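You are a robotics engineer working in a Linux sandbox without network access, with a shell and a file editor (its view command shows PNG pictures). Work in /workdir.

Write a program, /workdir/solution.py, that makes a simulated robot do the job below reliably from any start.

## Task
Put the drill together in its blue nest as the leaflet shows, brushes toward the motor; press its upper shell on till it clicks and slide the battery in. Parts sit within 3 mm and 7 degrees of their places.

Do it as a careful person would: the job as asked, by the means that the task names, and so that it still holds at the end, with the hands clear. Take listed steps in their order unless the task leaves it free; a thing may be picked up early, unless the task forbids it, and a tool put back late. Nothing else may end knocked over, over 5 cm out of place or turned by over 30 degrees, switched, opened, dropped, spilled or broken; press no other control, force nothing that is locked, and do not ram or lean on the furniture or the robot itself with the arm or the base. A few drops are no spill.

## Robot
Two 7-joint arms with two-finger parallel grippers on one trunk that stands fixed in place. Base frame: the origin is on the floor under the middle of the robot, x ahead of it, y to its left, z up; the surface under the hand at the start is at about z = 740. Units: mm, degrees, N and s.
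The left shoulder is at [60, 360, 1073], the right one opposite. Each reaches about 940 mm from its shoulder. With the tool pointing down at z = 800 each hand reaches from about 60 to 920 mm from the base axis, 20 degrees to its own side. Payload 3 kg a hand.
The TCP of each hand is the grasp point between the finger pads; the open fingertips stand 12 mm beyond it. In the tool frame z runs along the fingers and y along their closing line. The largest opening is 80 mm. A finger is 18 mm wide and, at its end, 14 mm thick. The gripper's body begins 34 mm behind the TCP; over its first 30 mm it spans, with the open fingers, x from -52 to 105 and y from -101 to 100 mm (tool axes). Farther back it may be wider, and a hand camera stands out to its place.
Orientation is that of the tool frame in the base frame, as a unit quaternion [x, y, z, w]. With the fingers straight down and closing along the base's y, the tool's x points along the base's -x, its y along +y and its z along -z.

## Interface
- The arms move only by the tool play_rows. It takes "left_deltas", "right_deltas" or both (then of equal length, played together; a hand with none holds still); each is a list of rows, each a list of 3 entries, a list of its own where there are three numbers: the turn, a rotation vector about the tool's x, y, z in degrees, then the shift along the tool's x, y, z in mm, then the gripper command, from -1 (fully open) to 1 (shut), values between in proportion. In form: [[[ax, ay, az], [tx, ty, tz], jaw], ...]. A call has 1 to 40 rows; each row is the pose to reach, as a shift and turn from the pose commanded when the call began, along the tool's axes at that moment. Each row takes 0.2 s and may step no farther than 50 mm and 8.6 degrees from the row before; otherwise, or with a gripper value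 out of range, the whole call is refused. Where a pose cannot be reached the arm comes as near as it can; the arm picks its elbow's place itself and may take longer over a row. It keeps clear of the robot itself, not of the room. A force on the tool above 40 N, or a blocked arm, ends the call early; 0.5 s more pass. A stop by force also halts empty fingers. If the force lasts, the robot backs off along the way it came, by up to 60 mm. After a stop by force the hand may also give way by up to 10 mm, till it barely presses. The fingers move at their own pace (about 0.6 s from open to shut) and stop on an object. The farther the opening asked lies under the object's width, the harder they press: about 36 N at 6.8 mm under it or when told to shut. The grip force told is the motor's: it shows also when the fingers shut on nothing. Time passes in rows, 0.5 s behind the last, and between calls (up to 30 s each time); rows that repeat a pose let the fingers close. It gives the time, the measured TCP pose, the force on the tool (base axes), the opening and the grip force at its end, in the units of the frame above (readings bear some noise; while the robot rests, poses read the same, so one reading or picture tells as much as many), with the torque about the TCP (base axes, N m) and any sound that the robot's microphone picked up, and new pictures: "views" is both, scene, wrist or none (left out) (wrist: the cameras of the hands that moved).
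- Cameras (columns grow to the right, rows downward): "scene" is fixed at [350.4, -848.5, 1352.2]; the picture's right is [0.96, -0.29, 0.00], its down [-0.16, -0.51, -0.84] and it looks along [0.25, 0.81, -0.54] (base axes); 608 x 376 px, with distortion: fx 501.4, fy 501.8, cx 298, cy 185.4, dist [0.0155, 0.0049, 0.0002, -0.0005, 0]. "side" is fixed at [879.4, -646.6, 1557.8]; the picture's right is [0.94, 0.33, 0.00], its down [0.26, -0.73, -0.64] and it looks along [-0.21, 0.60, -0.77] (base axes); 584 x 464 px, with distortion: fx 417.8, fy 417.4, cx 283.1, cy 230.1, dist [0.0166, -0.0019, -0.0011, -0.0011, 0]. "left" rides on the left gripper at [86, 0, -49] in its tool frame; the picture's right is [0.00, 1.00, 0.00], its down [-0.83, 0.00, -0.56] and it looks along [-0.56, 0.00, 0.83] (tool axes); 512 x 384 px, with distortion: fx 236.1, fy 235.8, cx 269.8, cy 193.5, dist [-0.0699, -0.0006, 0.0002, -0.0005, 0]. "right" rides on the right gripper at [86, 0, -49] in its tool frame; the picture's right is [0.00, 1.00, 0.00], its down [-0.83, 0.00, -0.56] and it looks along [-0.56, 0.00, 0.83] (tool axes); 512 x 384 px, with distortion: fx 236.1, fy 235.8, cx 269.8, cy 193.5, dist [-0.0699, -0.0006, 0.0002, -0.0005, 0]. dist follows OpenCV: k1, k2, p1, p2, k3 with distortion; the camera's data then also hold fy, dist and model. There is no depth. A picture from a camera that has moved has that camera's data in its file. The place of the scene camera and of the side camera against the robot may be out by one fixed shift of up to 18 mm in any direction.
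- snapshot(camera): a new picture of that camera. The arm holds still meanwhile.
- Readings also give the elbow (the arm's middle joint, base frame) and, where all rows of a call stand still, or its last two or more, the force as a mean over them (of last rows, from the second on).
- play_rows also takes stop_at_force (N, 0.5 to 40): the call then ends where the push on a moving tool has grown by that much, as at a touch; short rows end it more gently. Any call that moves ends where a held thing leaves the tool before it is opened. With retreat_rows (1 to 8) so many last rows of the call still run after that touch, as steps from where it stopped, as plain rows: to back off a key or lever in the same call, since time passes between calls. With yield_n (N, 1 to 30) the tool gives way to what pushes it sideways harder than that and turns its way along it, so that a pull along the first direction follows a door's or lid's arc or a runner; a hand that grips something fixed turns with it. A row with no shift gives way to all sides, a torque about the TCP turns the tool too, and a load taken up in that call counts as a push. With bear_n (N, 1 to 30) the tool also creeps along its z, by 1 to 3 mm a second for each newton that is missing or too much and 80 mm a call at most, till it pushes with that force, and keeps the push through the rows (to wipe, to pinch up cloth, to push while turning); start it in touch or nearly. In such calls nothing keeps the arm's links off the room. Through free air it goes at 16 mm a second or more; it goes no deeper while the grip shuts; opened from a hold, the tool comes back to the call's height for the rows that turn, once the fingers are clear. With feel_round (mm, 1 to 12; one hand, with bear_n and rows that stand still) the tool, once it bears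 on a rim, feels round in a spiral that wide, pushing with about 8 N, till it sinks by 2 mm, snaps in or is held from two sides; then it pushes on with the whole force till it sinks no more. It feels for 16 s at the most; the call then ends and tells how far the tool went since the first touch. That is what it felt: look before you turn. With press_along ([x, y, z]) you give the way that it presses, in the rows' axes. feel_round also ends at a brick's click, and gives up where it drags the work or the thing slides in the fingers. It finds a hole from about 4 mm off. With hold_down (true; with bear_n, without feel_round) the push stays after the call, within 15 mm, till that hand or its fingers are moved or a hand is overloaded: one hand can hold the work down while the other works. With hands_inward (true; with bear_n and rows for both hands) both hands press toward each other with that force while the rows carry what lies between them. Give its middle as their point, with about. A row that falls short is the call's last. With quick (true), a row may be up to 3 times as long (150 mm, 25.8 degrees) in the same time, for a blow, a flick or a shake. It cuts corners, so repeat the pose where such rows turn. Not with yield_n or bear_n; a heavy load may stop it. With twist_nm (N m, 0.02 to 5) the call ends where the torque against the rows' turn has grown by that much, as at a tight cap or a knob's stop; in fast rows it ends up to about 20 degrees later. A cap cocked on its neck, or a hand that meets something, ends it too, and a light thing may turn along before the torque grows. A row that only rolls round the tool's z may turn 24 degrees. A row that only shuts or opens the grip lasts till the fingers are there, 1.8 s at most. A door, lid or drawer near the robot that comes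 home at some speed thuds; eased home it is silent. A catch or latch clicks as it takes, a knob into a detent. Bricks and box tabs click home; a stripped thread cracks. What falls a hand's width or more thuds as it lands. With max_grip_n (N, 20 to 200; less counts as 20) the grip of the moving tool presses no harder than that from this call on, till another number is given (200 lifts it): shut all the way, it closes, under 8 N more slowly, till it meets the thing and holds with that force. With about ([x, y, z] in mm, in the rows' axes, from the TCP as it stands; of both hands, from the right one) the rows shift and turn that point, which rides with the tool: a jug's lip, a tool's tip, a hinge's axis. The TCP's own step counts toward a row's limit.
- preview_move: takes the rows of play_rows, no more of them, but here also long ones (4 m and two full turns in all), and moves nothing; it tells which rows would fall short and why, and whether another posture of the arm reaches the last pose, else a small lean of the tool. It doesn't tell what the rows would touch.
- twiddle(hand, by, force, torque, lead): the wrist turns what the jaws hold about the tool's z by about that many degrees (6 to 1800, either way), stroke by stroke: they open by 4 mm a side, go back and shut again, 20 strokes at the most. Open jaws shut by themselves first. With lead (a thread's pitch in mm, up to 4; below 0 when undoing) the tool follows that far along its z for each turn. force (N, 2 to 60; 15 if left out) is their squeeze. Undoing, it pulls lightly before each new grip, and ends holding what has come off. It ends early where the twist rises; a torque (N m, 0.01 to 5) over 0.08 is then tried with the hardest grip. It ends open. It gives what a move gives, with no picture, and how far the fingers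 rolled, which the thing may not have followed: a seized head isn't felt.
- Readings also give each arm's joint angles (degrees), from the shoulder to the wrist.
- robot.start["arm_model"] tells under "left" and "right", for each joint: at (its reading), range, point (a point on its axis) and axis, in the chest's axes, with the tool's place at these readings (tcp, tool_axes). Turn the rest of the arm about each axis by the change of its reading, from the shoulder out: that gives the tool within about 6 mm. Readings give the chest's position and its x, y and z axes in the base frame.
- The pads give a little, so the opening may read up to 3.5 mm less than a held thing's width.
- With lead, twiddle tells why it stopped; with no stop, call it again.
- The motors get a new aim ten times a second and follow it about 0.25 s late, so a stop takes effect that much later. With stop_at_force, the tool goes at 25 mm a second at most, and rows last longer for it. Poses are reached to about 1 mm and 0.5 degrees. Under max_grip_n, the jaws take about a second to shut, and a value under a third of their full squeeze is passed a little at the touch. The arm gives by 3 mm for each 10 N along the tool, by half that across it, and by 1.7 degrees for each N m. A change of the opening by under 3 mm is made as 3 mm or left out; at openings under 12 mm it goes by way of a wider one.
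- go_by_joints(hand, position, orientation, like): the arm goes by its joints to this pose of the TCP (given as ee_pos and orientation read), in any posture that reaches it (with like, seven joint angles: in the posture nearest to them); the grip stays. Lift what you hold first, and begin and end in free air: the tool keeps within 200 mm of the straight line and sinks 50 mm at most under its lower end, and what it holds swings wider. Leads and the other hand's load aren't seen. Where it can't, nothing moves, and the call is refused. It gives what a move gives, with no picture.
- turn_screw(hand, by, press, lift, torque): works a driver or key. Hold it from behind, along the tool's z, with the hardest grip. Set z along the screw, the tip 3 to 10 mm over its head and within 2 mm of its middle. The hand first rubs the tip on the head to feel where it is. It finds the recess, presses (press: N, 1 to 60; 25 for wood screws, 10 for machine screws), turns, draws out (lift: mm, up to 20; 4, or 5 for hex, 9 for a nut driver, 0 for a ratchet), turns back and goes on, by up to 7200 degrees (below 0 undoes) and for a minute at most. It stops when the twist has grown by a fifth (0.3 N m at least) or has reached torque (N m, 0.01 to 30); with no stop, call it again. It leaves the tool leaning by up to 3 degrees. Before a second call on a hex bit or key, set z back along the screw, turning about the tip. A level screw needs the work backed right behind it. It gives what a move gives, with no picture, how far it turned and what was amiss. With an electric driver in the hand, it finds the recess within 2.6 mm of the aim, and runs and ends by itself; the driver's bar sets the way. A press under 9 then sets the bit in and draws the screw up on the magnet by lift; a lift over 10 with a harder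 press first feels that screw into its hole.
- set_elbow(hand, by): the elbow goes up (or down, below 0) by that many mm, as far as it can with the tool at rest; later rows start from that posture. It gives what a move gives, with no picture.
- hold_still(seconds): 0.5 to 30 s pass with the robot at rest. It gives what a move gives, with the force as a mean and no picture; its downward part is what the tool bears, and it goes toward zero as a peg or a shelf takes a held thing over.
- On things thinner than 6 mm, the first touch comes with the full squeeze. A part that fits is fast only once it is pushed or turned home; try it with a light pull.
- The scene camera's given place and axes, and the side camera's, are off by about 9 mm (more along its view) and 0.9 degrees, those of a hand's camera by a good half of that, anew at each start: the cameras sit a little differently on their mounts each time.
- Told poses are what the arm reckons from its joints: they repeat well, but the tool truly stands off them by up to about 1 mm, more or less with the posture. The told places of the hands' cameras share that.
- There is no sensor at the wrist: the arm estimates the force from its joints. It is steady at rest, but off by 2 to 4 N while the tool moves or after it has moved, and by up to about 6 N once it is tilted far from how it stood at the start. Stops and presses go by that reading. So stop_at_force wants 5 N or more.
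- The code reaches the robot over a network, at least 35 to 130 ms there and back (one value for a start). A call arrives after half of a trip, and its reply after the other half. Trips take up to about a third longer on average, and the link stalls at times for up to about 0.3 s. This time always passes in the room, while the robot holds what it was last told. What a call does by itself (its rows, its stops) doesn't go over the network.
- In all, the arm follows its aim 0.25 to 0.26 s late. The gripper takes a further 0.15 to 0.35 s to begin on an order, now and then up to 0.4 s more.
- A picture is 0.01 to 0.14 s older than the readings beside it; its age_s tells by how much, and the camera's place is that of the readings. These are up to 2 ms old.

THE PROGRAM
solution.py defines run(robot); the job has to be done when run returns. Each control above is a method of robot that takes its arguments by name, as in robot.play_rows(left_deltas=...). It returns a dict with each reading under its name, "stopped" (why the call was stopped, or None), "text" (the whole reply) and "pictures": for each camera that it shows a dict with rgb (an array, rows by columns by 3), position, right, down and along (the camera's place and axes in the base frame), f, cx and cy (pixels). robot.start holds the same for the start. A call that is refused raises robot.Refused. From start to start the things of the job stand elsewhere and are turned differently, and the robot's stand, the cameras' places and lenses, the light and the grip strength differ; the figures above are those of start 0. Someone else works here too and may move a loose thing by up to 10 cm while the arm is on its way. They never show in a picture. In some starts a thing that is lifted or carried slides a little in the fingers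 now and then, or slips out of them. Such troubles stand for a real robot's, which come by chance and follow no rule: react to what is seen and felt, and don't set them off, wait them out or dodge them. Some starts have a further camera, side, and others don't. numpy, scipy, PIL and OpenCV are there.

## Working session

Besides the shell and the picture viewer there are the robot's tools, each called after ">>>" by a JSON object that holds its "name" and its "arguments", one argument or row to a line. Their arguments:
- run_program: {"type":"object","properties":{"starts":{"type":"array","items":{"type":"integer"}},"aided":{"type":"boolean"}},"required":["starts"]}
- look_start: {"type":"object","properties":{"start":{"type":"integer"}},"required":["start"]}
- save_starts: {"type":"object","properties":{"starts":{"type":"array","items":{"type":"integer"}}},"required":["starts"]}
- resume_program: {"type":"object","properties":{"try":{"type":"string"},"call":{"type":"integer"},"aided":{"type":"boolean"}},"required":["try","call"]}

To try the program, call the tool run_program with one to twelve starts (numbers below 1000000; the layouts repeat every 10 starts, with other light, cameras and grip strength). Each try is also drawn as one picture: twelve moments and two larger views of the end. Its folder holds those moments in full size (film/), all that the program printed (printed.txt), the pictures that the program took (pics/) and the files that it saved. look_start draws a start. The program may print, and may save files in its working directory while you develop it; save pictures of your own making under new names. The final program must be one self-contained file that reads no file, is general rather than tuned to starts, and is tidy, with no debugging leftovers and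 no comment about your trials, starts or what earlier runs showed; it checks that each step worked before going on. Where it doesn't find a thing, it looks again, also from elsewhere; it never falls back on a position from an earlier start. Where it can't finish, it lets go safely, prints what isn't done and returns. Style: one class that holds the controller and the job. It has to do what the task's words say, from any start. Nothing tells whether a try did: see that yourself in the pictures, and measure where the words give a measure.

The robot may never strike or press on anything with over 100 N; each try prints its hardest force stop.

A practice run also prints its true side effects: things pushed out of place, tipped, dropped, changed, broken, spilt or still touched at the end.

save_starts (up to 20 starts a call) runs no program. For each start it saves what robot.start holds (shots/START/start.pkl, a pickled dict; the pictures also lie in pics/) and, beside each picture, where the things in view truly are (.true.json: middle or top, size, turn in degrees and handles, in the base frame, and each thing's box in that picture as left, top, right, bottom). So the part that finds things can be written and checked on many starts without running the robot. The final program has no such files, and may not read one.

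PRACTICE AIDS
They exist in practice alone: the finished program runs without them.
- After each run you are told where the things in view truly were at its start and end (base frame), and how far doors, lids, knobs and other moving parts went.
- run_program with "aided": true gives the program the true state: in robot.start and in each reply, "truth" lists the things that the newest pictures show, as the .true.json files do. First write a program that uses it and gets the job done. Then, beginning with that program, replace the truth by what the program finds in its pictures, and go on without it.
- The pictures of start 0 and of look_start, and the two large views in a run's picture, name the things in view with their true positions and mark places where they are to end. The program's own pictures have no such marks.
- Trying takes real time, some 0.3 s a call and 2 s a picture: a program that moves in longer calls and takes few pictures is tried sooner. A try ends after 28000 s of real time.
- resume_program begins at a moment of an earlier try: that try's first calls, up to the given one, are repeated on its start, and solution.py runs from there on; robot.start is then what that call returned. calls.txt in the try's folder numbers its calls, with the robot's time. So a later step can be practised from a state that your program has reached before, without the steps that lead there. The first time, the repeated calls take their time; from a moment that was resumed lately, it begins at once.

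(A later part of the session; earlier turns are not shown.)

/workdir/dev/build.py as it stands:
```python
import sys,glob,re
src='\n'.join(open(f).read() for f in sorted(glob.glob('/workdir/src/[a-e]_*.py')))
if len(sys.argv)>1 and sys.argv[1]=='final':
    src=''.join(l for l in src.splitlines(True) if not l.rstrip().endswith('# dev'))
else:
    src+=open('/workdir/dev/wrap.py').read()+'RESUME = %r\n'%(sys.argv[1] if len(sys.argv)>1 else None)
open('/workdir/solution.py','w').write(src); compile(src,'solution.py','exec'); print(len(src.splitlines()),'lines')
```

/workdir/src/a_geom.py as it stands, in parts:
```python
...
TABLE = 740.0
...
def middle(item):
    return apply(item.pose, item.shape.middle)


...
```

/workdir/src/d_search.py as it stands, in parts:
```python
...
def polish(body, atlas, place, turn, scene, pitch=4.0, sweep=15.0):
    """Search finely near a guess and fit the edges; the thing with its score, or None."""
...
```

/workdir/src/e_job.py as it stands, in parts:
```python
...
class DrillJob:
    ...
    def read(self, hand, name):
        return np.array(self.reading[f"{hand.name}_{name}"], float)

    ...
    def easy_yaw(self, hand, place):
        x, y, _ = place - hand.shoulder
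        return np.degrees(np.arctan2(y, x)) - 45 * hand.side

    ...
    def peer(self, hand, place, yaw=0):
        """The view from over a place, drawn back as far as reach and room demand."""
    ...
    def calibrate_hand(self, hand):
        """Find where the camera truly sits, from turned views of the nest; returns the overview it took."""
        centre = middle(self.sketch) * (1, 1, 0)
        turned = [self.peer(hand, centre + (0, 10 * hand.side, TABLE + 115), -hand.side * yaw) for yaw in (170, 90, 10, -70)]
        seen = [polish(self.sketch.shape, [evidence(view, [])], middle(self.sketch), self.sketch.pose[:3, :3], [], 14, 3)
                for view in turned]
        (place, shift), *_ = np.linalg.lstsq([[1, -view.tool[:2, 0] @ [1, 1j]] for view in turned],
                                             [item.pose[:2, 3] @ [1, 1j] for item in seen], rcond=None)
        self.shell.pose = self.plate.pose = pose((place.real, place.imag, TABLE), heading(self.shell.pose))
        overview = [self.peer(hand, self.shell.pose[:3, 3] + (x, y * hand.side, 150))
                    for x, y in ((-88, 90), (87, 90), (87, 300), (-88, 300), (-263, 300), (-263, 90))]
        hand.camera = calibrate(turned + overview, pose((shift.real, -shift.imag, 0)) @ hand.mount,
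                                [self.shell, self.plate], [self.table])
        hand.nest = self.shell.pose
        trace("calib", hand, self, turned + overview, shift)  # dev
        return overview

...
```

```bash
cd /workdir; python3 - <<'E'
s=open('src/e_job.py').read()
a=s.index("        centre = middle(self.sketch) * (1, 1, 0)"); b=s.index("        seen = [polish(")
s=s[:a]+'''        centre = np.r_[middle(self.sketch)[:2], TABLE + 115]
        turned = [self.peer(hand, centre, self.easy_yaw(hand, centre) - hand.side * yaw) for yaw in (120, 40, -40, -120)]
'''+s[b:]
open('src/e_job.py','w').write(s)
E
python3 dev/build.py; wc -l src/*
```

```text
1305 lines
  200 src/a_geom.py
  195 src/b_models.py
  179 src/c_vision.py
  218 src/d_search.py
  434 src/e_job.py
 1226 total
```

>>> {"name": "run_program", "arguments": {
  "starts": [0]
}}

```text
start 0: the program ran to its end; ended at 624 s after 218 calls; force stops 0; side effects: none; picture: runs/010_start0/film.png
truly, at the start (base frame, mm): gear unit with chuck middle [822.0, 246.0, 760.0], turned -173.0 degrees; drill motor middle [768.0, 60.0, 758.0], turned -46.0 degrees; brass brush holder middle [658.0, 156.0, 752.0], turned 26.0 degrees; brass brush holder middle [881.0, 162.0, 752.0], turned 150.0 degrees; dust filter middle [786.0, -42.0, 753.0], turned 67.0 degrees; red speed slide middle [469.0, 2.0, 751.0], turned -161.0 degrees; white work light middle [567.0, 199.0, 751.0], turned 72.0 degrees; yellow reversing lever middle [499.0, 133.0, 751.0], turned 116.0 degrees; belt clip middle [710.0, 128.0, 751.0], turned -167.0 degrees; trigger switch middle [501.0, 246.0, 756.0], turned 122.0 degrees; blue capacitor middle [615.0, 105.0, 755.0], turned -46.0 degrees; green control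 board middle [781.0, -105.0, 756.0], turned 65.0 degrees; grey terminal block middle [629.0, -236.0, 755.0], turned 25.0 degrees; drill battery middle [404.0, -141.0, 764.0], turned -146.0 degrees; upper drill shell middle [702.0, -358.0, 752.0], turned -6.0 degrees; lower drill shell middle [637.0, -84.0, 758.0], turned -90.0 degrees
truly, at the end (base frame, mm): gear unit with chuck middle [699.0, -7.0, 770.0], turned -89.0 degrees; drill motor middle [700.0, -105.0, 770.0], turned -90.0 degrees; brass brush holder middle [714.0, -124.0, 770.0], turned 90.0 degrees; brass brush holder middle [881.0, 162.0, 752.0], turned 150.0 degrees; dust filter middle [700.0, -146.0, 770.0], turned 90.0 degrees; red speed slide middle [727.0, -42.0, 770.0], turned -91.0 degrees; white work light middle [651.0, -14.0, 756.0], turned -57.0 degrees; yellow reversing lever middle [648.0, -50.0, 754.0], turned 23.0 degrees; belt clip middle [581.0, -134.0, 770.0], turned -170.0 degrees; trigger switch middle [640.0, -86.0, 770.0], turned -79.0 degrees; blue capacitor middle [619.0, -102.0, 769.0], turned 179.0 degrees; green control board middle [604.0, -104.0, 770.0], turned -80.0 degrees; grey terminal block middle [592.0, -107.0, 769.0], turned 100.0 degrees; drill battery middle [550.0, -114.0, 770.0], turned -80.0 degrees; upper drill shell middle [638.0, -83.0, 782.0], turned -90.0 degrees; bronze stop ring middle [556.0, -535.0, 744.0], turned -90.0 degrees
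#204   recognise upper shell [0.08]
the upper shell is not where it was
#204 PLAN battery right cost 0 at [395 -128 773 124 -0 0] w 50 63 63 to False cpu 156 t 583
#205   . r [372.5 -95.9 832.0] miss [0.6 0.5 -0.0 -0.1 0.1 -0.3] F [-1.4 1.5 -3.3] gap 63.4 0.0  
#205   recognise battery [0.78]
#206   . r [395.2 -129.1 800.6] miss [0.8 0.2 -0.3 -0.1 0.1 -0.1] F [-0.1 -0.7 -2.5] gap 63.4 0.1  
#207   . r [394.8 -128.3 772.4] miss [-0.1 0.1 -0.1 -0.1 0.1 -0.1] F [-0.5 -0.2 0.8] gap 63.4 0.1 {'stop_at_force': 7} 
#207   recognise battery [0.62]
#207   fit before grip support 0.71 spread [0.07 0.06 0.03 0.07 0.11 0.05] delta [0.15 -0.15 -0.17 0.16 0.11 0.08]
#208   . r [394.8 -128.4 772.4] miss [0.0 0.1 -0.1 -0.3 0.0 -0.1] F [-0.9 -0.2 1.3] gap 49.9 36.2  
#209   . r [395.0 -129.1 787.3] miss [0.7 0.4 -0.0 -0.3 0.0 -0.1] F [-2.8 -0.2 -3.4] gap 49.9 36.1  
#210   . r [498.1 -123.4 831.8] miss [0.6 0.2 0.2 -0.2 0.0 0.2] F [-3.3 1.1 -1.7] gap 49.9 35.8  
#210   fit in hand support 0.38 spread [0.11 0.12 0.06 0.12 0.18 0.10] delta [-1.28 -0.07 0.21 0.27 -1.13 0.41]
#210   fit shell support 0.00 spread [1.00 1.00 0.70 0.15 0.15 0.40] delta [0.00 0.00 0.00 -0.00 0.00 0.00]
#211   . r [498.8 -123.1 805.9] miss [0.1 -0.0 -0.5 0.0 -0.1 -0.2] F [1.0 2.5 -2.3] gap 49.9 36.1  
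#211   fit in hand support 0.70 spread [0.09 0.15 0.06 0.09 0.15 0.07] delta [1.36 0.16 -0.27 -0.21 1.08 -0.61]
#211   fit shell support 0.00 spread [1.00 1.00 0.70 0.15 0.15 0.40] delta [0.00 0.00 0.00 -0.00 0.00 0.00]
#212   . r [497.4 -122.8 804.7] miss [0.1 -0.4 0.5 -0.2 -0.0 0.2] F [-1.1 0.1 -4.2] gap 49.9 35.9  
#213   . r [497.6 -123.6 778.5] miss [0.1 0.4 0.3 -0.2 -0.0 0.2] F [-2.5 -0.2 -1.2] gap 49.9 36.4 {'stop_at_force': 7} 
#213 note seat battery [0.63 -34.87 0.31 -0.03 -0.22 -0.23]
#214   . r [534.0 -116.7 778.3] miss [-0.8 0.0 0.4 -0.1 -0.0 0.2] F [-4.7 0.0 0.1] gap 49.9 36.3 {'stop_at_force': 30} 
#214 note slid battery [0.16 2.18 0.18 -0.02 -0.10 -0.23]
#215   . r [534.1 -116.7 778.3] miss [-0.7 0.0 0.4 -0.1 -0.0 0.2] F [-1.4 0.5 -0.2] gap 62.8 0.0  
#216   . r [534.6 -116.6 803.3] miss [-0.2 0.0 0.4 -0.1 0.1 0.1] F [-2.0 -1.0 -0.5] gap 62.8 0.1  
#217   . r [476.0 -126.9 831.3] miss [0.3 0.0 0.7 -0.1 0.1 0.1] F [0.6 -0.3 1.0] gap 62.8 0.1  
#217   fit seated support 0.53 spread [0.09 0.10 0.05 0.12 0.14 0.14] delta [0.16 1.78 0.03 0.28 -0.35 -0.05]
#218   . r [400.2 -378.6 1000.7] miss [-0.2 1.4 -0.7 0.2 -0.2 -0.1] F [-1.3 -0.1 0.6] gap 62.8 0.1  
cpu 160 real 381 robot 624 calls 218
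```

```bash
cd /workdir; grep -v '   \. ' runs/010_start0/printed.txt | sed 's/spread \[[^]]*\] //' | cut -c1-150 | head -150
```

```text
#11 calib right shift (-1.5+0.6j) [-1.0 -1.2 -1.4 -0.2 -0.1 -0.4] nest [698.4 -83.4 740.0] -89.91 cpu 12
#22 calib left shift (-7.6+8j) [-1.1 -4.2 -4.8 0.3 -0.7 -0.2] nest [699.1 -83.9 740.0] -89.95 cpu 18
#22 found upper shell ('[701 -358 752]', -6, 0.74)
#22 found battery ('[404 -141 765]', -146, 0.72)
#22 found gear unit ('[822 246 761]', -173, 0.4)
#22 found motor ('[768 60 759]', -47, 0.37)
#22 found trigger switch ('[502 246 756]', 121, 0.59)
#22 found control board ('[781 -105 757]', 65, 0.72)
#22 found capacitor ('[616 105 755]', -16, 0.68)
#22 found speed slide ('[468 2 752]', -163, 0.66)
#22 found terminal block ('[629 -235 756]', 25, 0.48)
#22 found dust filter ('[785 -43 754]', 66, 0.51)
#22 found reversing lever ('[499 133 751]', 115, 0.6)
#22 found brush holder ('[883 162 752]', -117, 0.57)
#22 found brush holder ('[660 156 752]', -54, 0.55)
#22 found belt clip ('[710 128 751]', -168, 0.35)
#22 found work light ('[567 199 751]', 74, 0.26)
#22 PLAN none brush holder
no plan
#22 PLAN none brush holder
no plan
#22 PLAN none brush holder
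no plan
#22 PLAN none brush holder
no plan
#22 PLAN brush holder right cost 12 at [659 155 765 216 0 0] w 12 25 25 to False cpu 89 t 80
the left arm stopped short: stopped in row 14 (left hand): the arm was blocked; the commanded pose is now the measured one
#23 PLAN brush holder right cost 12 at [659 155 765 216 0 0] w 12 25 25 to False cpu 89 t 114
the left arm stopped short: stopped in row 3 (left hand): the arm was blocked; the commanded pose is now the measured one
#24 PLAN brush holder right cost 12 at [659 155 765 216 0 0] w 12 25 25 to False cpu 89 t 116
#26   recognise brush holder [0.4, 0.78, 0.52, 0.58]
the brush holder stands otherwise than it seemed
#26 PLAN brush holder right cost 12 at [658 155 765 115 -0 -0] w 12 25 25 to False cpu 90 t 125
#27   recognise brush holder [0.9, 0.56, 0.64, 0.6]
#29   recognise brush holder [0.92, 0.61, 0.69, 0.61]
#29   fit before grip support 0.66 delta [0.68 -0.58 1.20 -0.24 -0.17 0.09]
#32   fit in hand support 0.87 delta [0.36 0.21 -0.09 0.63 -0.27 0.08]
#32   fit shell support 0.67 delta [0.39 -0.06 -0.18 -0.02 -0.02 -0.10]
#33   fit in hand support 0.86 delta [0.64 -0.01 -0.39 -0.76 0.34 -0.03]
#33   fit shell support 0.63 delta [0.45 -0.06 -0.01 -0.10 0.03 -0.11]
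#35 note seat brush holder [0.08 -0.81 1.21 -0.48 0.37 -0.13]
#38   fit seated support 0.68 delta [0.46 0.75 0.59 0.98 0.16 0.47]
#38 PLAN dust filter right cost 9 at [785 -43 773 156 15 -0] w 7 20 20 to [440 60 740] cpu 96 t 153
#39   recognise dust filter [0.51, -0.16]
#41   recognise dust filter [0.43, -0.1]
#41   fit before grip support 0.66 delta [0.49 0.32 -0.62 0.07 -0.28 0.68]
#44   fit in hand support 0.21 delta [0.31 0.21 0.66 -0.40 -0.47 -1.28]
#48 PLAN dust filter right cost 5 at [440 60 766 66 0 0] w 30 43 43 to False cpu 98 t 176
#49   recognise dust filter [0.53, -0.03]
#51   recognise dust filter [0.7, -0.06]
#51   fit before grip support 0.68 delta [0.18 0.07 -0.87 -0.17 -0.28 -0.15]
#54   fit in hand support 0.94 delta [0.28 0.26 0.06 0.18 0.52 -0.34]
#54   fit shell support 0.79 delta [0.08 -0.36 0.10 -0.04 -0.12 0.06]
#55   fit in hand support 0.94 delta [-0.16 -0.05 -0.24 -0.03 1.21 0.72]
#55   fit shell support 0.74 delta [0.10 -0.45 0.23 -0.04 -0.04 0.10]
#57 note seat dust filter [-0.44 0.27 1.04 0.38 -0.38 0.11]
#60   fit seated support 0.80 delta [-0.92 0.10 1.03 -0.06 -0.89 0.57]
#60 PLAN reversing lever right cost 5 at [499 133 764 205 -0 -0] w 9 22 22 to False cpu 102 t 204
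#61   recognise reversing lever [0.66, 0.3, 0.53, 0.29]
#63   recognise reversing lever [0.71, 0.26, 0.51, 0.23]
#63   fit before grip support 0.58 delta [-0.10 0.20 -0.55 0.32 -0.16 0.63]
#66   fit in hand support 0.68 delta [2.43 0.17 -1.50 0.83 -0.10 0.06]
#66   fit shell support 0.85 delta [-1.35 -0.48 -0.36 -0.06 -0.02 0.58]
#67   fit in hand support 0.62 delta [0.47 -0.07 -0.45 -0.04 0.87 -0.09]
#67   fit shell support 0.76 delta [-1.25 -0.43 -0.10 -0.02 -0.10 0.60]
#69 note seat reversing lever [0.58 -0.14 13.46 0.02 0.29 0.08]
#72   fit seated support 0.12 delta [0.20 -1.32 -0.49 1.49 0.86 2.02]
#72 PLAN work light right cost 0 at [567 198 764 74 0 0] w 11 24 24 to False cpu 105 t 232
#73   recognise work light [0.47, 0.1, 0.4, 0.12]
#75   recognise work light [0.51, 0.09, 0.44, 0.08]
#75   fit before grip support 0.70 delta [0.18 -0.37 -1.28 -0.31 0.07 -0.72]
#78   fit in hand support 0.53 delta [0.57 0.35 0.18 -0.06 -0.20 -0.18]
#78   fit shell support 0.91 delta [-1.47 -0.28 -0.37 -0.00 -0.06 0.47]
#79   fit in hand support 0.68 delta [0.60 -0.33 -1.06 -1.62 0.82 -0.76]
#79   fit shell support 0.82 delta [-1.34 -0.36 -0.15 -0.01 -0.07 0.56]
#81 note seat work light [1.09 -0.71 12.87 -0.24 0.30 0.06]
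#84   fit seated support 0.22 delta [1.18 1.21 -0.60 -2.28 -1.29 9.02]
#84 PLAN speed slide right cost 0 at [468 2 765 17 0 -0] w 11 24 24 to False cpu 109 t 256
#85   recognise speed slide [0.77, 0.1, 0.63, 0.2]
#87   recognise speed slide [0.75, 0.14, 0.63, 0.16]
#87   fit before grip support 0.64 delta [-1.37 0.62 0.15 -0.07 -0.12 0.38]
#90   fit in hand support 0.81 delta [-0.32 0.19 0.51 0.03 -0.47 0.15]
#90   fit shell support 0.85 delta [-1.62 -0.32 -0.09 0.04 0.02 0.54]
#91   fit in hand support 0.68 delta [0.45 -0.18 -0.32 -0.54 0.38 -0.11]
#91   fit shell support 0.76 delta [-1.51 -0.35 0.01 0.01 -0.04 0.54]
#93 note seat speed slide [0.25 0.44 0.43 -0.25 0.07 -0.10]
#96   fit seated support 0.58 delta [0.70 0.36 0.61 0.21 -1.31 0.19]
#96 PLAN belt clip left cost 1 at [700 126 764 -168 -0 0] w 12 25 25 to False cpu 112 t 283
#98   recognise belt clip [0.3]
#100   recognise belt clip [0.32]
#100   fit before grip support 0.39 delta [-0.13 -0.49 0.74 0.28 -0.08 -0.13]
#103   fit in hand support 0.50 delta [0.10 0.44 -0.02 0.23 -1.12 -1.15]
#103   fit shell support 0.75 delta [-0.82 -0.52 -0.10 0.01 0.02 0.36]
#104   fit in hand support 0.33 delta [-0.32 0.39 0.36 1.36 -0.19 -0.36]
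#104   fit shell support 0.61 delta [-0.63 -0.38 -0.19 0.00 -0.01 0.28]
#106 note seat belt clip [-0.24 0.59 0.10 -0.05 0.08 -0.20]
#109   fit seated support 0.49 delta [-0.26 -0.18 0.62 -2.25 -2.55 -1.51]
#109 PLAN motor left cost 12 at [761 67 768 -47 -0 0] w 36 49 49 to False cpu 116 t 318
#110   recognise motor [0.4]
#112   recognise motor [0.36]
#112   fit before grip support 0.44 delta [0.96 -0.44 0.46 0.21 -0.04 -0.10]
#115   fit in hand support 0.55 delta [1.05 0.26 -0.22 -0.27 0.01 -0.67]
#115   fit shell support 0.46 delta [-1.18 0.19 0.04 -0.04 0.07 0.39]
#116   fit in hand support 0.53 delta [0.32 -0.34 -0.19 -1.03 0.06 0.64]
#116   fit shell support 0.43 delta [-1.37 0.14 0.44 -0.06 0.02 0.41]
#118 note seat motor [-0.75 0.39 4.17 -0.12 0.36 -0.08]
#121   fit seated support 0.55 delta [-1.07 0.03 1.84 0.44 -1.11 0.15]
#121 PLAN gear unit left cost 13 at [831 247 764 -173 -0 0] w 40 53 53 to False cpu 121 t 348
#122   recognise gear unit [0.39]
#124   recognise gear unit [0.33]
#124   fit before grip support 0.43 delta [-0.64 0.63 1.12 -0.16 0.57 -0.28]
#127   fit in hand support 0.40 delta [0.65 0.10 -0.17 -0.65 0.55 -0.16]
#127   fit shell support 0.32 delta [-1.13 0.19 0.45 -0.03 -0.07 0.25]
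#128   fit in hand support 0.32 delta [0.40 -0.03 -0.39 -0.50 -0.57 0.29]
#128   fit shell support 0.40 delta [-0.99 0.34 -0.04 0.02 -0.04 0.37]
#130 note seat gear unit [0.21 -0.43 1.80 0.29 0.01 -0.05]
#133   fit seated support 0.44 delta [1.74 -2.18 1.50 -4.52 -0.87 -0.13]
#133 PLAN terminal block right cost 0 at [629 -235 769 25 -0 -0] w 9 22 22 to False cpu 126 t 379
#135   recognise terminal block [0.5, 0.02]
#137   recognise terminal block [0.5, -0.01]
#137   fit before grip support 0.47 delta [-0.36 -0.78 0.17 0.37 0.17 -0.30]
#140   fit in hand support 0.68 delta [0.82 -0.07 -0.48 -0.14 0.85 0.41]
#140   fit shell support 0.82 delta [-1.40 0.28 -0.28 0.16 -0.03 0.55]
#141   fit in hand support 0.79 delta [0.38 -0.07 -0.23 -0.16 0.05 0.27]
#141   fit shell support 0.69 delta [-1.28 0.34 -0.42 0.07 -0.03 0.46]
#143 note seat terminal block [0.74 -0.08 6.85 0.12 0.21 0.11]
#146   fit seated support 0.70 delta [0.91 -0.22 0.62 -0.06 -2.48 -0.87]
#146 PLAN control board right cost 3 at [778 -104 770 -25 -0 0] w 26 39 39 to False cpu 130 t 411
#147   recognise control board [0.89]
#149   recognise control board [0.89]
#149   fit before grip support 0.88 delta [-0.70 -1.30 -0.47 -0.18 -0.07 0.20]
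#152   fit in hand support 0.76 delta [-0.27 0.23 0.27 0.29 -0.12 0.19]
#152   fit shell support 0.78 delta [-1.09 0.14 -0.26 0.05 0.01 0.29]
#153   fit in hand support 0.67 delta [-0.02 -0.04 0.09 -0.02 -0.03 -0.45]
#153   fit shell support 0.71 delta [-1.19 0.16 0.06 -0.03 0.03 0.34]
#155 note seat control board [0.62 -0.15 0.14 0.13 -0.11 0.29]
#158   fit seated support 0.59 delta [0.34 0.65 0.58 0.41 -0.26 0.33]
#158 PLAN capacitor right cost 5 at [614 106 768 -31 -0 0] w 13 26 26 to False cpu 137 t 446
#159   recognise capacitor [0.68]
#161   recognise capacitor [0.72]
#161   fit before grip support 0.77 delta [-1.09 0.99 -1.26 -0.37 -0.23 0.36]
#164   fit in hand support 0.86 delta [-1.55 0.44 0.98 0.42 -1.80 0.10]
#164   fit shell support 0.80 delta [-1.10 -0.04 -0.05 0.03 0.02 0.32]
#165   fit in hand support 0.77 delta [-0.39 -0.02 0.36 -1.27 0.96 -0.23]
#165   fit shell support 0.75 delta [-1.05 0.03 -0.07 -0.11 -0.04 0.34]
#167 note seat capacitor [-0.20 -0.17 6.00 0.23 -0.36 -0.00]
#170   fit seated support 0.77 delta [0.17 0.32 -0.85 1.02 -0.12 1.36]
#170 PLAN trigger switch right cost 9 at [496 257 778 31 -0 -0] w 26 39 39 to False cpu 142 t 485
#171   recognise trigger switch [0.69]
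#173   recognise trigger switch [0.68]
```

View /workdir/runs/010_start0/film.png

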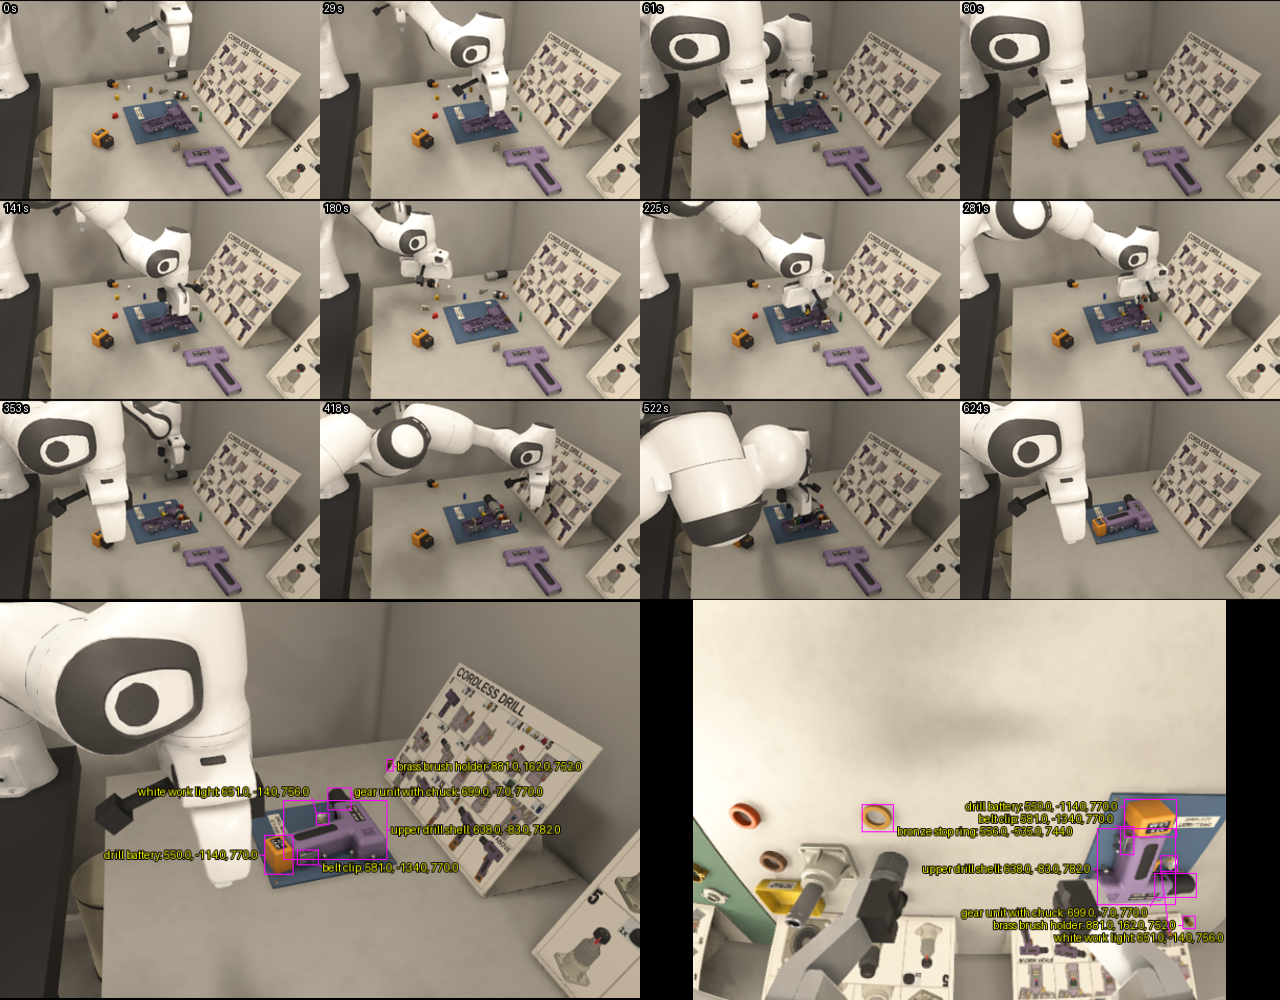

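```bash
cd /workdir; grep -E '^#(2[2-5]|3[3-6]|5[5-8]|6[4-9]|70|79|8[01]|9[1-3]|14[1-4]|16[5-8]|17[4-9]|18[0-9]|19[0-9]) ' runs/010_start0/printed.txt | grep -v -E 'found|PLAN none' | sed 's/spread \[[^]]*\] //; s/the commanded pose is now the measured one//' | cut -c1-210; cat > dev/log.py <<'E'
import pickle,cv2,numpy as np
def load(run):
    out=[]
    with open(f'/workdir/runs/{run}/log.pkl','rb') as f:
        while True:
            try: out.append(pickle.load(f))
            except EOFError: return out
def pic(reply,h): 
    p=dict(reply['pictures'][h]); p['rgb']=cv2.imdecode(p['rgb'],1); return p
E
python3 - <<'E'
import sys; sys.path.insert(0,'dev'); from log import *
L=load('010_start0')
for n,name,a,r in L:
    if n in list(range(12,27))+[35,48,69,96,97,121,134,146,170,218]: print(n,r['left_elbow'],r['left_joint angles'],'|',r['right_elbow'],r['right_joint angles'])
print(L[69][3]['text'])
E
```

```text
#22   . l [432.8 4.8 890.2] miss [0.8 -0.1 -0.2 0.1 -0.1 0.0] F [0.6 0.2 -0.7] gap 79.9 0.0  
#22 calib left shift (-7.6+8j) [-1.1 -4.2 -4.8 0.3 -0.7 -0.2] nest [699.1 -83.9 740.0] -89.95 cpu 18
#22 PLAN brush holder right cost 12 at [659 155 765 216 0 0] w 12 25 25 to False cpu 89 t 80
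#23   . l [401.7 348.1 989.1] miss [-1.7 -31.9 10.9 0.1 -0.1 -0.0] F [1.3 -0.4 0.2] gap 79.9 0.0  stopped in row 14 (left hand): the arm was blocked; 
#23 PLAN brush holder right cost 12 at [659 155 765 216 0 0] w 12 25 25 to False cpu 89 t 114
#24   . l [401.6 350.5 990.2] miss [-1.6 -29.5 9.8 0.1 -0.0 -0.1] F [0.7 0.5 -0.7] gap 79.9 0.0  stopped in row 3 (left hand): the arm was blocked; 
#24 PLAN brush holder right cost 12 at [659 155 765 216 0 0] w 12 25 25 to False cpu 89 t 116
#25   . l [399.5 380.0 1000.1] miss [0.5 0.0 -0.1 0.1 -0.1 -0.0] F [0.7 -0.8 -0.6] gap 79.9 0.2  
#33   . r [712.4 -124.6 799.8] miss [-0.5 -0.1 -1.0 0.4 0.1 0.0] F [0.9 1.3 -0.1] gap 11.2 35.6  
#33   fit in hand support 0.86 delta [0.64 -0.01 -0.39 -0.76 0.34 -0.03]
#33   fit shell support 0.63 delta [0.45 -0.06 -0.01 -0.10 0.03 -0.11]
#34   . r [712.4 -124.6 798.7] miss [0.1 -0.3 -0.2 -0.4 0.5 0.0] F [0.1 1.3 -0.8] gap 11.2 36.2  
#35   . r [712.9 -124.6 784.7] miss [0.6 -0.3 -2.7 -0.4 0.5 0.1] F [-1.5 -1.8 3.0] gap 11.2 36.0 {'stop_at_force': 7} 
#35 note seat brush holder [0.08 -0.81 1.21 -0.48 0.37 -0.13]
#36   . r [712.0 -124.3 781.6] miss [-0.3 -0.5 0.4 -0.3 0.0 -0.3] F [-0.7 1.0 -0.2] gap 25.0 0.1  
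#55   . r [697.9 -145.9 798.7] miss [1.0 0.6 -0.5 0.0 -0.0 0.1] F [-2.4 -0.9 -1.1] gap 29.2 35.6  
#55   fit in hand support 0.94 delta [-0.16 -0.05 -0.24 -0.03 1.21 0.72]
#55   fit shell support 0.74 delta [0.10 -0.45 0.23 -0.04 -0.04 0.10]
#56   . r [698.2 -145.8 798.6] miss [0.7 0.2 -0.6 0.2 0.4 -0.1] F [-1.5 0.2 -1.3] gap 29.2 36.1  
#57   . r [698.5 -144.5 783.1] miss [-0.7 -0.1 -2.5 0.4 0.4 -0.1] F [-1.2 1.2 3.2] gap 29.2 35.9 {'stop_at_force': 7} 
#57 note seat dust filter [-0.44 0.27 1.04 0.38 -0.38 0.11]
#58   . r [698.5 -144.5 783.2] miss [-0.7 -0.1 -2.6 0.2 0.4 -0.1] F [-0.3 1.9 -0.5] gap 43.0 0.1  
#64   . r [498.3 132.8 763.7] miss [0.2 -0.1 0.5 -0.3 0.2 0.2] F [-0.6 0.5 -0.8] gap 8.1 35.6  
#65   . r [498.3 132.7 778.1] miss [0.2 0.0 1.1 -0.3 0.2 0.2] F [-3.2 0.0 -1.6] gap 8.1 36.2  
#66   . r [646.1 -8.4 831.3] miss [-0.2 -0.4 0.7 -0.1 0.1 -0.3] F [-2.1 0.4 0.5] gap 8.1 36.1  
#66   fit in hand support 0.68 delta [2.43 0.17 -1.50 0.83 -0.10 0.06]
#66   fit shell support 0.85 delta [-1.35 -0.48 -0.36 -0.06 -0.02 0.58]
#67   . r [656.1 -64.2 794.7] miss [-0.1 -0.1 0.1 0.1 0.3 0.0] F [-1.7 0.4 0.2] gap 8.1 35.5  
#67   fit in hand support 0.62 delta [0.47 -0.07 -0.45 -0.04 0.87 -0.09]
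#67   fit shell support 0.76 delta [-1.25 -0.43 -0.10 -0.02 -0.10 0.60]
#68   . r [656.0 -64.1 794.6] miss [0.3 -0.1 -0.1 -0.3 -0.0 -0.1] F [-1.6 0.0 -0.2] gap 8.1 36.1  
#69   . r [656.6 -63.9 794.0] miss [-0.0 -0.4 -15.0 -0.3 -0.0 -0.1] F [-0.2 -1.4 0.5] gap 8.1 36.1 {'stop_at_force': 7} stopped in row 5 (right hand): the force on the tool changed by as much as was asked; the 
#69 note seat reversing lever [0.58 -0.14 13.46 0.02 0.29 0.08]
#70   . r [656.6 -63.8 794.0] miss [-0.1 -0.0 0.0 -0.0 -0.0 -0.0] F [-0.3 -1.2 0.1] gap 22.1 0.1  
#79   . r [669.8 -31.3 795.3] miss [0.8 0.6 0.4 -0.0 -0.1 0.3] F [-2.6 0.1 0.3] gap 9.9 36.1  
#79   fit in hand support 0.68 delta [0.60 -0.33 -1.06 -1.62 0.82 -0.76]
#79   fit shell support 0.82 delta [-1.34 -0.36 -0.15 -0.01 -0.07 0.56]
#80   . r [669.3 -29.8 795.5] miss [-0.3 0.6 -0.7 0.2 0.3 0.1] F [-2.1 0.4 -3.1] gap 9.9 35.4  
#81   . r [670.6 -28.9 793.7] miss [-1.4 -1.1 -14.3 0.2 0.3 -0.1] F [-0.5 1.6 -1.1] gap 9.9 35.8 {'stop_at_force': 7} stopped in row 6 (right hand): the force on the tool changed by as much as was asked; the co
#81 note seat work light [1.09 -0.71 12.87 -0.24 0.30 0.06]
#91   . r [724.5 -42.4 797.7] miss [0.1 0.8 -0.0 0.0 0.2 -0.4] F [0.0 -0.8 -0.4] gap 9.9 36.3  
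#91   fit in hand support 0.68 delta [0.45 -0.18 -0.32 -0.54 0.38 -0.11]
#91   fit shell support 0.76 delta [-1.51 -0.35 0.01 0.01 -0.04 0.54]
#92   . r [725.9 -42.2 797.8] miss [0.3 -0.7 -0.4 -0.4 -0.1 0.2] F [-1.5 -0.8 -1.7] gap 9.9 36.1  
#93   . r [725.7 -42.2 783.8] miss [0.3 -0.6 -1.9 -0.3 -0.1 0.1] F [-2.5 0.4 3.6] gap 9.9 35.3 {'stop_at_force': 7} 
#93 note seat speed slide [0.25 0.44 0.43 -0.25 0.07 -0.10]
#141   . r [590.1 -105.2 801.2] miss [-0.8 0.5 -0.8 0.0 0.0 0.2] F [-1.2 0.6 -1.6] gap 8.3 36.1  
#141   fit in hand support 0.79 delta [0.38 -0.07 -0.23 -0.16 0.05 0.27]
#141   fit shell support 0.69 delta [-1.28 0.34 -0.42 0.07 -0.03 0.46]
#142   . r [590.9 -104.9 800.4] miss [-0.6 -0.3 -0.2 0.1 -0.4 -0.1] F [-1.7 -0.8 -2.8] gap 8.3 36.1  
#143   . r [590.7 -106.4 789.0] miss [0.7 0.2 -8.4 0.1 -0.2 -0.1] F [-2.3 -1.5 -0.3] gap 8.3 36.1 {'stop_at_force': 7} stopped in row 13 (right hand): the force on the tool changed by as much as was asked; the 
#143 note seat terminal block [0.74 -0.08 6.85 0.12 0.21 0.11]
#144   . r [590.4 -105.6 789.2] miss [-0.8 0.1 -0.2 -0.0 -0.0 -0.2] F [-1.9 0.2 -1.1] gap 22.3 0.0  
#165   . r [621.6 -100.8 800.7] miss [-0.4 0.5 0.1 0.0 -0.1 -0.5] F [-2.1 -0.1 -1.0] gap 12.1 35.8  
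#165   fit in hand support 0.77 delta [-0.39 -0.02 0.36 -1.27 0.96 -0.23]
#165   fit shell support 0.75 delta [-1.05 0.03 -0.07 -0.11 -0.04 0.34]
#166   . r [622.3 -100.1 801.8] miss [-0.1 -0.1 -0.4 -0.4 0.2 -0.0] F [-1.6 1.0 -0.8] gap 12.1 35.7  
#167   . r [622.1 -99.9 789.4] miss [-0.1 -0.5 -7.5 -0.4 0.2 -0.0] F [-1.2 0.0 0.6] gap 12.1 35.7 {'stop_at_force': 7} stopped in row 14 (right hand): the force on the tool changed by as much as was asked; the 
#167 note seat capacitor [-0.20 -0.17 6.00 0.23 -0.36 -0.00]
#168   . r [622.1 -99.9 789.4] miss [-0.0 0.0 0.0 -0.0 0.1 -0.0] F [-1.0 0.2 0.6] gap 25.9 0.0  
#174   . r [495.2 257.4 779.1] miss [-1.3 -0.3 -1.3 -0.1 0.1 -0.0] F [-0.1 -0.7 2.2] gap 24.8 36.2  
#175   . r [494.6 257.2 793.8] miss [-0.6 -0.1 -1.0 -0.1 0.1 -0.0] F [-2.1 -0.9 -1.0] gap 24.8 35.9  
#176   . r [581.0 -108.5 832.1] miss [0.3 0.3 -0.1 0.3 -0.0 -0.1] F [-1.5 0.1 0.8] gap 24.8 35.7  
#176   fit in hand support 0.48 delta [-0.30 -0.05 0.01 -0.53 1.08 -0.02]
#176   fit shell support 0.77 delta [-1.73 0.07 0.15 -0.12 0.05 0.53]
#177   . r [640.9 -97.0 811.9] miss [0.5 0.3 -0.1 0.1 -0.0 -0.0] F [-2.0 -0.7 -1.0] gap 24.8 36.3  
#177   fit in hand support 0.42 delta [-0.81 0.22 0.20 0.22 1.63 -0.58]
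#177   fit shell support 0.74 delta [-1.64 0.06 0.17 -0.10 0.00 0.49]
#178   . r [641.1 -96.4 811.5] miss [0.1 -0.0 0.4 -0.3 0.0 -0.1] F [0.2 0.7 -1.3] gap 24.8 36.8  
#179   . r [641.1 -96.4 794.5] miss [-0.1 -0.1 -3.0 -0.3 0.0 -0.1] F [0.5 -0.9 1.4] gap 24.8 36.4 {'stop_at_force': 7} stopped in row 18 (right hand): the force on the tool changed by as much as was asked; the 
#179 note seat trigger switch [0.12 0.04 1.55 0.02 -0.25 0.08]
#180   . r [641.1 -96.4 794.5] miss [-0.0 -0.0 0.0 0.0 -0.0 0.0] F [0.7 -1.0 0.9] gap 38.9 0.0  
#181   . r [640.3 -96.3 819.2] miss [-0.8 -0.2 0.3 0.0 -0.0 0.0] F [-3.7 0.9 -2.8] gap 38.9 0.1  
#182   . r [581.4 -106.6 832.1] miss [-0.6 -0.2 -0.1 -0.1 -0.0 -0.1] F [1.1 0.1 0.2] gap 38.9 0.0  
#182   fit seated support 0.54 delta [-0.39 0.51 1.19 1.58 1.09 -0.92]
#182 PLAN upper shell right cost 2 at [718 -381 755 -86 0 -0] w 50 63 63 to False cpu 147 t 522
#183   . r [719.2 -421.6 831.4] miss [-0.4 -0.9 0.6 0.2 0.0 0.2] F [-2.0 -0.6 -0.8] gap 62.8 0.1  
#183   recognise upper shell [0.39]
#184   . r [716.4 -380.9 783.1] miss [-0.1 -1.1 -0.3 0.2 0.0 0.1] F [-2.6 -1.0 -0.9] gap 62.8 0.1  
#185   . r [716.5 -381.2 754.3] miss [-0.4 -1.0 0.5 0.2 0.0 0.1] F [-1.7 0.0 -1.0] gap 62.8 0.2 {'stop_at_force': 7} 
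#185   recognise upper shell [0.35]
#185   fit before grip support 0.58 delta [0.04 1.21 -0.55 -0.11 0.06 -0.22]
#186   . r [716.6 -381.2 754.4] miss [-0.4 -0.9 0.4 0.2 0.0 0.1] F [-2.5 0.2 -0.5] gap 49.3 35.9  
#187   . r [716.2 -381.4 769.1] miss [-0.6 -1.3 0.7 0.2 0.0 0.1] F [-2.8 -0.3 -2.3] gap 49.3 36.1  
#188   . r [634.1 -98.5 831.2] miss [-0.3 -0.2 0.8 0.0 -0.2 0.4] F [0.5 -2.0 0.8] gap 49.3 35.8  
#189   . r [634.2 -98.6 831.4] miss [-0.2 -0.1 0.6 0.0 -0.2 0.4] F [0.5 -1.9 0.8] gap 49.3 35.4  
#189   fit in hand support 0.71 delta [-0.02 -0.17 0.22 0.24 -0.22 0.31]
#189   fit shell support 0.00 delta [0.00 0.00 0.00 -0.00 0.00 0.00]
#190   . r [614.4 -102.1 797.9] miss [-0.3 -0.2 0.4 0.2 0.0 0.2] F [-1.7 0.6 0.5] gap 49.3 36.0  
#190   fit in hand support 0.50 delta [-1.67 -0.02 -0.04 -0.16 -1.56 0.08]
#190   fit shell support 0.00 delta [0.00 0.00 0.00 -0.00 0.00 0.00]
#191   . r [616.0 -102.1 798.9] miss [-0.4 0.0 -0.6 -0.3 -0.1 0.2] F [-1.2 0.0 -1.7] gap 49.3 35.6  
#192   . r [615.5 -101.5 786.6] miss [-0.7 -0.7 -3.8 -0.2 0.1 0.1] F [-6.4 0.5 3.0] gap 49.3 36.1 {'stop_at_force': 7} stopped in row 13 (right hand): the force on the tool changed by as much as was asked; the 
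#192 note seat upper shell [-0.30 -0.84 2.34 0.09 -0.15 -0.12]
#193   . r [615.1 -101.4 784.9] miss [-0.1 -0.2 -8.3 -0.0 0.3 -0.0] F [-14.3 -3.1 19.3] gap 49.3 36.1 {'stop_at_force': 25}  heard: snap
#193 note pressed upper shell [-0.40 -1.15 1.14 0.43 -0.12 -0.12]
#194   . r [615.1 -101.5 784.9] miss [-0.0 0.1 -0.0 -0.1 -0.1 -0.0] F [-2.5 0.4 -0.1] gap 63.4 0.0  
#195   . r [616.2 -102.2 801.4] miss [0.6 1.0 8.5 0.2 -0.4 0.0] F [-0.5 2.4 -2.0] gap 63.4 0.1  
#195 PLAN upper shell right cost 0 at [615 -102 785 190 -0 -0] w 50 63 63 to False cpu 153 t 566
#196   . r [575.9 -109.3 832.0] miss [0.5 -0.1 -0.0 -0.4 -0.1 -0.0] F [-0.1 0.6 0.0] gap 63.4 0.0  
#196   recognise upper shell [0.35]
#197   . r [615.4 -101.2 813.6] miss [0.7 -0.4 -0.3 -0.4 -0.3 0.0] F [-0.4 0.7 -0.8] gap 63.4 0.1  
#198   . r [615.2 -101.6 785.6] miss [0.4 -0.1 -0.3 -0.4 -0.1 0.0] F [-2.0 1.4 -0.5] gap 63.4 0.0 {'stop_at_force': 7} 
#198   recognise upper shell [0.36]
#198   fit before grip support 0.60 delta [0.04 0.19 0.59 0.26 -0.01 -0.12]
#199   . r [615.2 -101.6 785.6] miss [0.4 -0.1 -0.3 -0.4 -0.1 0.0] F [-2.0 1.3 -0.4] gap 49.3 35.5  
12 [-37.8, 365.0, 1384.1] [0.0, -32.2, -3.5, 161.1, -2.4, 51.0, -1.4] | [-40.8, -407.9, 1380.2] [12.9, -33.5, -17.4, 160.9, -11.8, 51.8, 5.6]
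13 [298.0, 230.2, 1255.1] [24.3, 41.9, 14.8, 91.0, -12.8, 48.8, -157.8] | [-39.9, -408.1, 1379.9] [12.9, -33.4, -17.3, 160.9, -11.8, 51.9, 5.6]
14 [275.8, 199.0, 1257.8] [36.7, 40.8, -0.1, 91.4, 0.3, 47.8, -85.2] | [-39.9, -408.1, 1379.9] [12.9, -33.4, -17.3, 160.9, -11.8, 51.9, 5.6]
15 [253.0, 169.1, 1254.9] [49.1, 41.9, -14.8, 91.0, 13.0, 48.7, -12.3] | [-39.9, -408.1, 1379.9] [12.9, -33.4, -17.3, 160.9, -11.8, 51.9, 5.6]
16 [231.0, 141.0, 1245.0] [60.3, 45.1, -28.8, 90.5, 25.9, 50.9, 60.6] | [-39.9, -408.1, 1379.9] [12.9, -33.4, -17.3, 160.9, -11.8, 51.9, 5.6]
17 [224.0, 187.9, 1296.9] [54.6, 33.0, -24.1, 103.0, 17.6, 47.6, 22.0] | [-39.9, -408.1, 1379.9] [12.9, -33.4, -17.3, 160.9, -11.8, 51.9, 5.6]
18 [329.9, 196.1, 1153.9] [36.8, 62.0, -21.5, 50.6, 20.2, 70.2, 19.3] | [-39.9, -408.1, 1379.9] [12.9, -33.4, -17.3, 160.9, -11.8, 51.9, 5.6]
19 [325.9, 251.0, 1228.0] [29.0, 48.2, -24.6, 77.1, 21.3, 59.1, 0.8] | [-39.9, -408.1, 1379.9] [12.9, -33.4, -17.3, 160.9, -11.8, 51.9, 5.6]
20 [217.0, 264.1, 1342.9] [44.1, 20.8, -29.4, 123.3, 16.1, 39.3, 3.8] | [-39.9, -408.1, 1379.9] [12.9, -33.4, -17.3, 160.9, -11.8, 51.9, 5.6]
21 [118.0, 355.1, 1394.0] [50.7, -5.4, -30.5, 156.1, -5.6, 28.5, 25.2] | [-39.9, -408.1, 1379.9] [12.9, -33.4, -17.3, 160.9, -11.8, 51.9, 5.6]
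22 [145.8, 245.0, 1366.1] [65.4, 11.9, -21.4, 134.5, 7.7, 34.6, 38.1] | [-39.9, -408.1, 1379.9] [12.9, -33.4, -17.3, 160.9, -11.8, 51.9, 5.6]
23 [-20.1, 482.0, 1364.9] [36.9, -36.9, -37.1, 160.6, -26.8, 53.4, 22.4] | [-39.9, -408.1, 1379.9] [12.9, -33.4, -17.3, 160.9, -11.8, 51.9, 5.6]
24 [-23.1, 470.0, 1369.0] [33.6, -35.9, -33.9, 160.7, -24.2, 52.8, 20.2] | [-39.9, -408.1, 1379.9] [12.9, -33.4, -17.3, 160.9, -11.8, 51.9, 5.6]
25 [-39.1, 474.0, 1363.1] [30.5, -38.3, -35.4, 160.1, -25.7, 55.5, 16.6] | [-39.9, -408.1, 1379.9] [12.9, -33.4, -17.3, 160.9, -11.8, 51.9, 5.6]
26 [-39.1, 474.0, 1363.1] [30.5, -38.2, -35.3, 160.0, -25.6, 55.5, 16.6] | [289.0, -179.1, 1220.1] [36.9, 48.8, 5.5, 80.8, -5.2, 50.4, -171.9]
35 [-39.0, 473.0, 1363.1] [30.4, -38.2, -35.3, 160.0, -25.6, 55.4, 16.6] | [329.0, -255.1, 1224.0] [22.1, 47.8, -2.7, 90.9, 3.1, 41.2, -162.1]
48 [-39.0, 473.0, 1363.1] [30.4, -38.2, -35.2, 160.0, -25.6, 55.4, 16.6] | [160.1, -155.0, 1307.1] [71.6, 30.4, -21.3, 126.0, -12.6, 21.7, -91.4]
69 [-39.0, 473.0, 1363.1] [30.3, -38.1, -35.1, 160.0, -25.5, 55.4, 16.5] | [283.1, -192.0, 1241.8] [42.2, 44.8, -17.7, 97.2, 20.4, 42.4, -87.7]
96 [-39.1, 471.9, 1363.2] [30.2, -38.1, -35.0, 160.0, -25.4, 55.4, 16.4] | [310.0, -176.3, 1173.0] [41.0, 58.1, -17.7, 66.1, 17.4, 58.2, -68.8]
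97 [-39.1, 471.9, 1363.2] [30.2, -38.1, -35.0, 160.0, -25.4, 55.4, 16.4] | [-39.2, -483.9, 1357.9] [32.9, -39.4, -37.9, 159.8, -27.5, 56.4, 18.0]
121 [296.8, 140.0, 1120.0] [50.6, 69.2, -32.0, 49.6, 32.4, 69.7, -65.1] | [-38.0, -483.0, 1358.9] [32.8, -39.2, -37.7, 159.8, -27.4, 56.3, 17.9]
134 [-16.0, 195.2, 1345.0] [133.3, 42.8, -135.4, 158.9, 33.6, 59.4, -29.4] | [-38.0, -483.0, 1358.9] [32.7, -39.2, -37.6, 159.8, -27.3, 56.3, 17.9]
146 [-15.9, 194.0, 1344.0] [133.2, 43.0, -135.3, 158.9, 33.6, 59.5, -29.5] | [238.9, -214.0, 1304.1] [43.8, 30.7, -12.9, 114.8, 13.6, 35.4, -79.7]
170 [-14.9, 193.9, 1344.0] [133.0, 43.1, -135.0, 158.9, 33.8, 59.6, -29.7] | [247.9, -277.9, 1327.0] [22.0, 24.2, 4.0, 125.7, -1.5, 28.8, -163.7]
218 [-15.0, 192.0, 1343.0] [132.6, 43.4, -134.7, 158.9, 34.2, 59.8, -30.0] | [-29.9, -551.0, 1321.8] [-132.8, 48.3, 129.1, 158.4, -40.6, 63.5, 28.6]
time: 226.9
left_ee_pos: [399.9, 379.8, 1000.2]
left_orientation: [0.0, 1.0, -0.001, 0.001]
left_ft_force: [1.1, 1.0, -1.1]
left_torque: [0.09, -0.12, -0.1]
left_finger_gap: 79.9
left_grasp_force: 0.0
left_joint angles: [30.3, -38.1, -35.1, 160.0, -25.5, 55.4, 16.5]
left_elbow: [-39.0, 473.0, 1363.1]
right_ee_pos: [656.6, -63.9, 794.0]
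right_orientation: [0.774, -0.633, -0.013, 0.005]
right_ft_force: [-0.2, -1.4, 0.5]
right_torque: [0.14, -0.03, 0.05]
right_finger_gap: 8.1
right_grasp_force: 36.1
right_joint angles: [42.2, 44.8, -17.7, 97.2, 20.4, 42.4, -87.7]
right_elbow: [283.1, -192.0, 1241.8]
right joints allow a turn about the tool's z of: [230.0, -160.0]
chest position: [-0.0, 0.1, 1073.0]
chest axes: [[1.0, 0.0, 0.0], [0.0, 1.0, 0.0], [0.0, 0.0, 1.0]]
stops so far: 2
stopped in row 5 (right hand): the force on the tool changed by as much as was asked; the commanded pose now lies on the row's line, as far along as the tool got
```

```bash
cd /workdir; cat > solution.py <<'E'
import numpy as np
from scipy.spatial.transform import Rotation as Rot
np.set_printoptions(suppress=True,precision=2,linewidth=200)
DOWN=np.diag([-1.,1.,-1.])
def run(robot):
    cmd=np.array(robot.start['right_ee_pos']); S={'cmd':cmd}
    def go(p,step=35,hold=0,**kw):
        p=np.array(p,float); d=p-S['cmd']; n=int(np.linalg.norm(d)/step)+1
        rows=[[[0,0,0],(DOWN@d*min(i,n)/n).tolist(),0] for i in range(1,n+1+hold)]
        r=robot.play_rows(right_deltas=rows,views='none',**kw); S['cmd']=p; S['r']=r
        return np.array(r['right_ee_pos'])
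    out=open('exp.txt','w')
    P=lambda *a: print(*a,file=out,flush=True)
    rng=np.random.default_rng(0)
    for T in ([650,-60,880],[720,-130,880],[590,-110,880]):
        T=np.array(T,float)
        P('arrive',go(T+[30,-40,40])-T-[30,-40,40],go(T)-T,'hold',go(T,hold=2)-T,go(T,hold=10)-T)
        P('descent 2mm steps',*[go(T-[0,0,2*i],1.2)-T+[0,0,2*i] for i in range(1,9)])
        go(T+[-30,40,40]); m=go(T); c=T.copy(); o=[m-T]
        for i in range(7): c=c+(T-m); m=go(c); o.append(m-T)
        P('integral 1.0',*o)
        go(T+[30,40,40]); m=go(T); c=T.copy(); o=[m-T]
        for i in range(7): c=c+.5*(T-m); m=go(c); o.append(m-T)
        P('integral 0.5',*o)
        go(T+[30,40,40]); m=go(T); c=T.copy(); o=[m-T]; G=T.copy()
        for i in range(7): c=c+(G-m)*[1,1,0]-[0,0,3]; G=G-[0,0,3]; m=go(c,1.2,stop_at_force=10); o.append(m-G)
        P('descending integral',*o)
        m0=go(T); P('y steps .3',*[round(go(T+[0,.3*i,0])[1]-T[1],2) for i in list(range(1,8))+list(range(6,-7,-1))])
        m0=go(T); P('x steps .3',*[round(go(T+[.3*i,0,0])[0]-T[0],2) for i in list(range(1,8))+list(range(6,-7,-1))])
        o=[]
        for k in range(6):
            go(T+[0,0,15]); o.append(go(T,1.2)-T)
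        P('repeat descents',*o)
    r=robot.preview_move(right_deltas=[[[0,0,0],[-400,0,0],0]]); P(r)
    r=robot.go_by_joints(hand='right',position=[500,-200,1040],orientation=[0,1,0,0],like=robot.start['right_joint angles']); P(r['text'])
E
```

```text
(no output)
```

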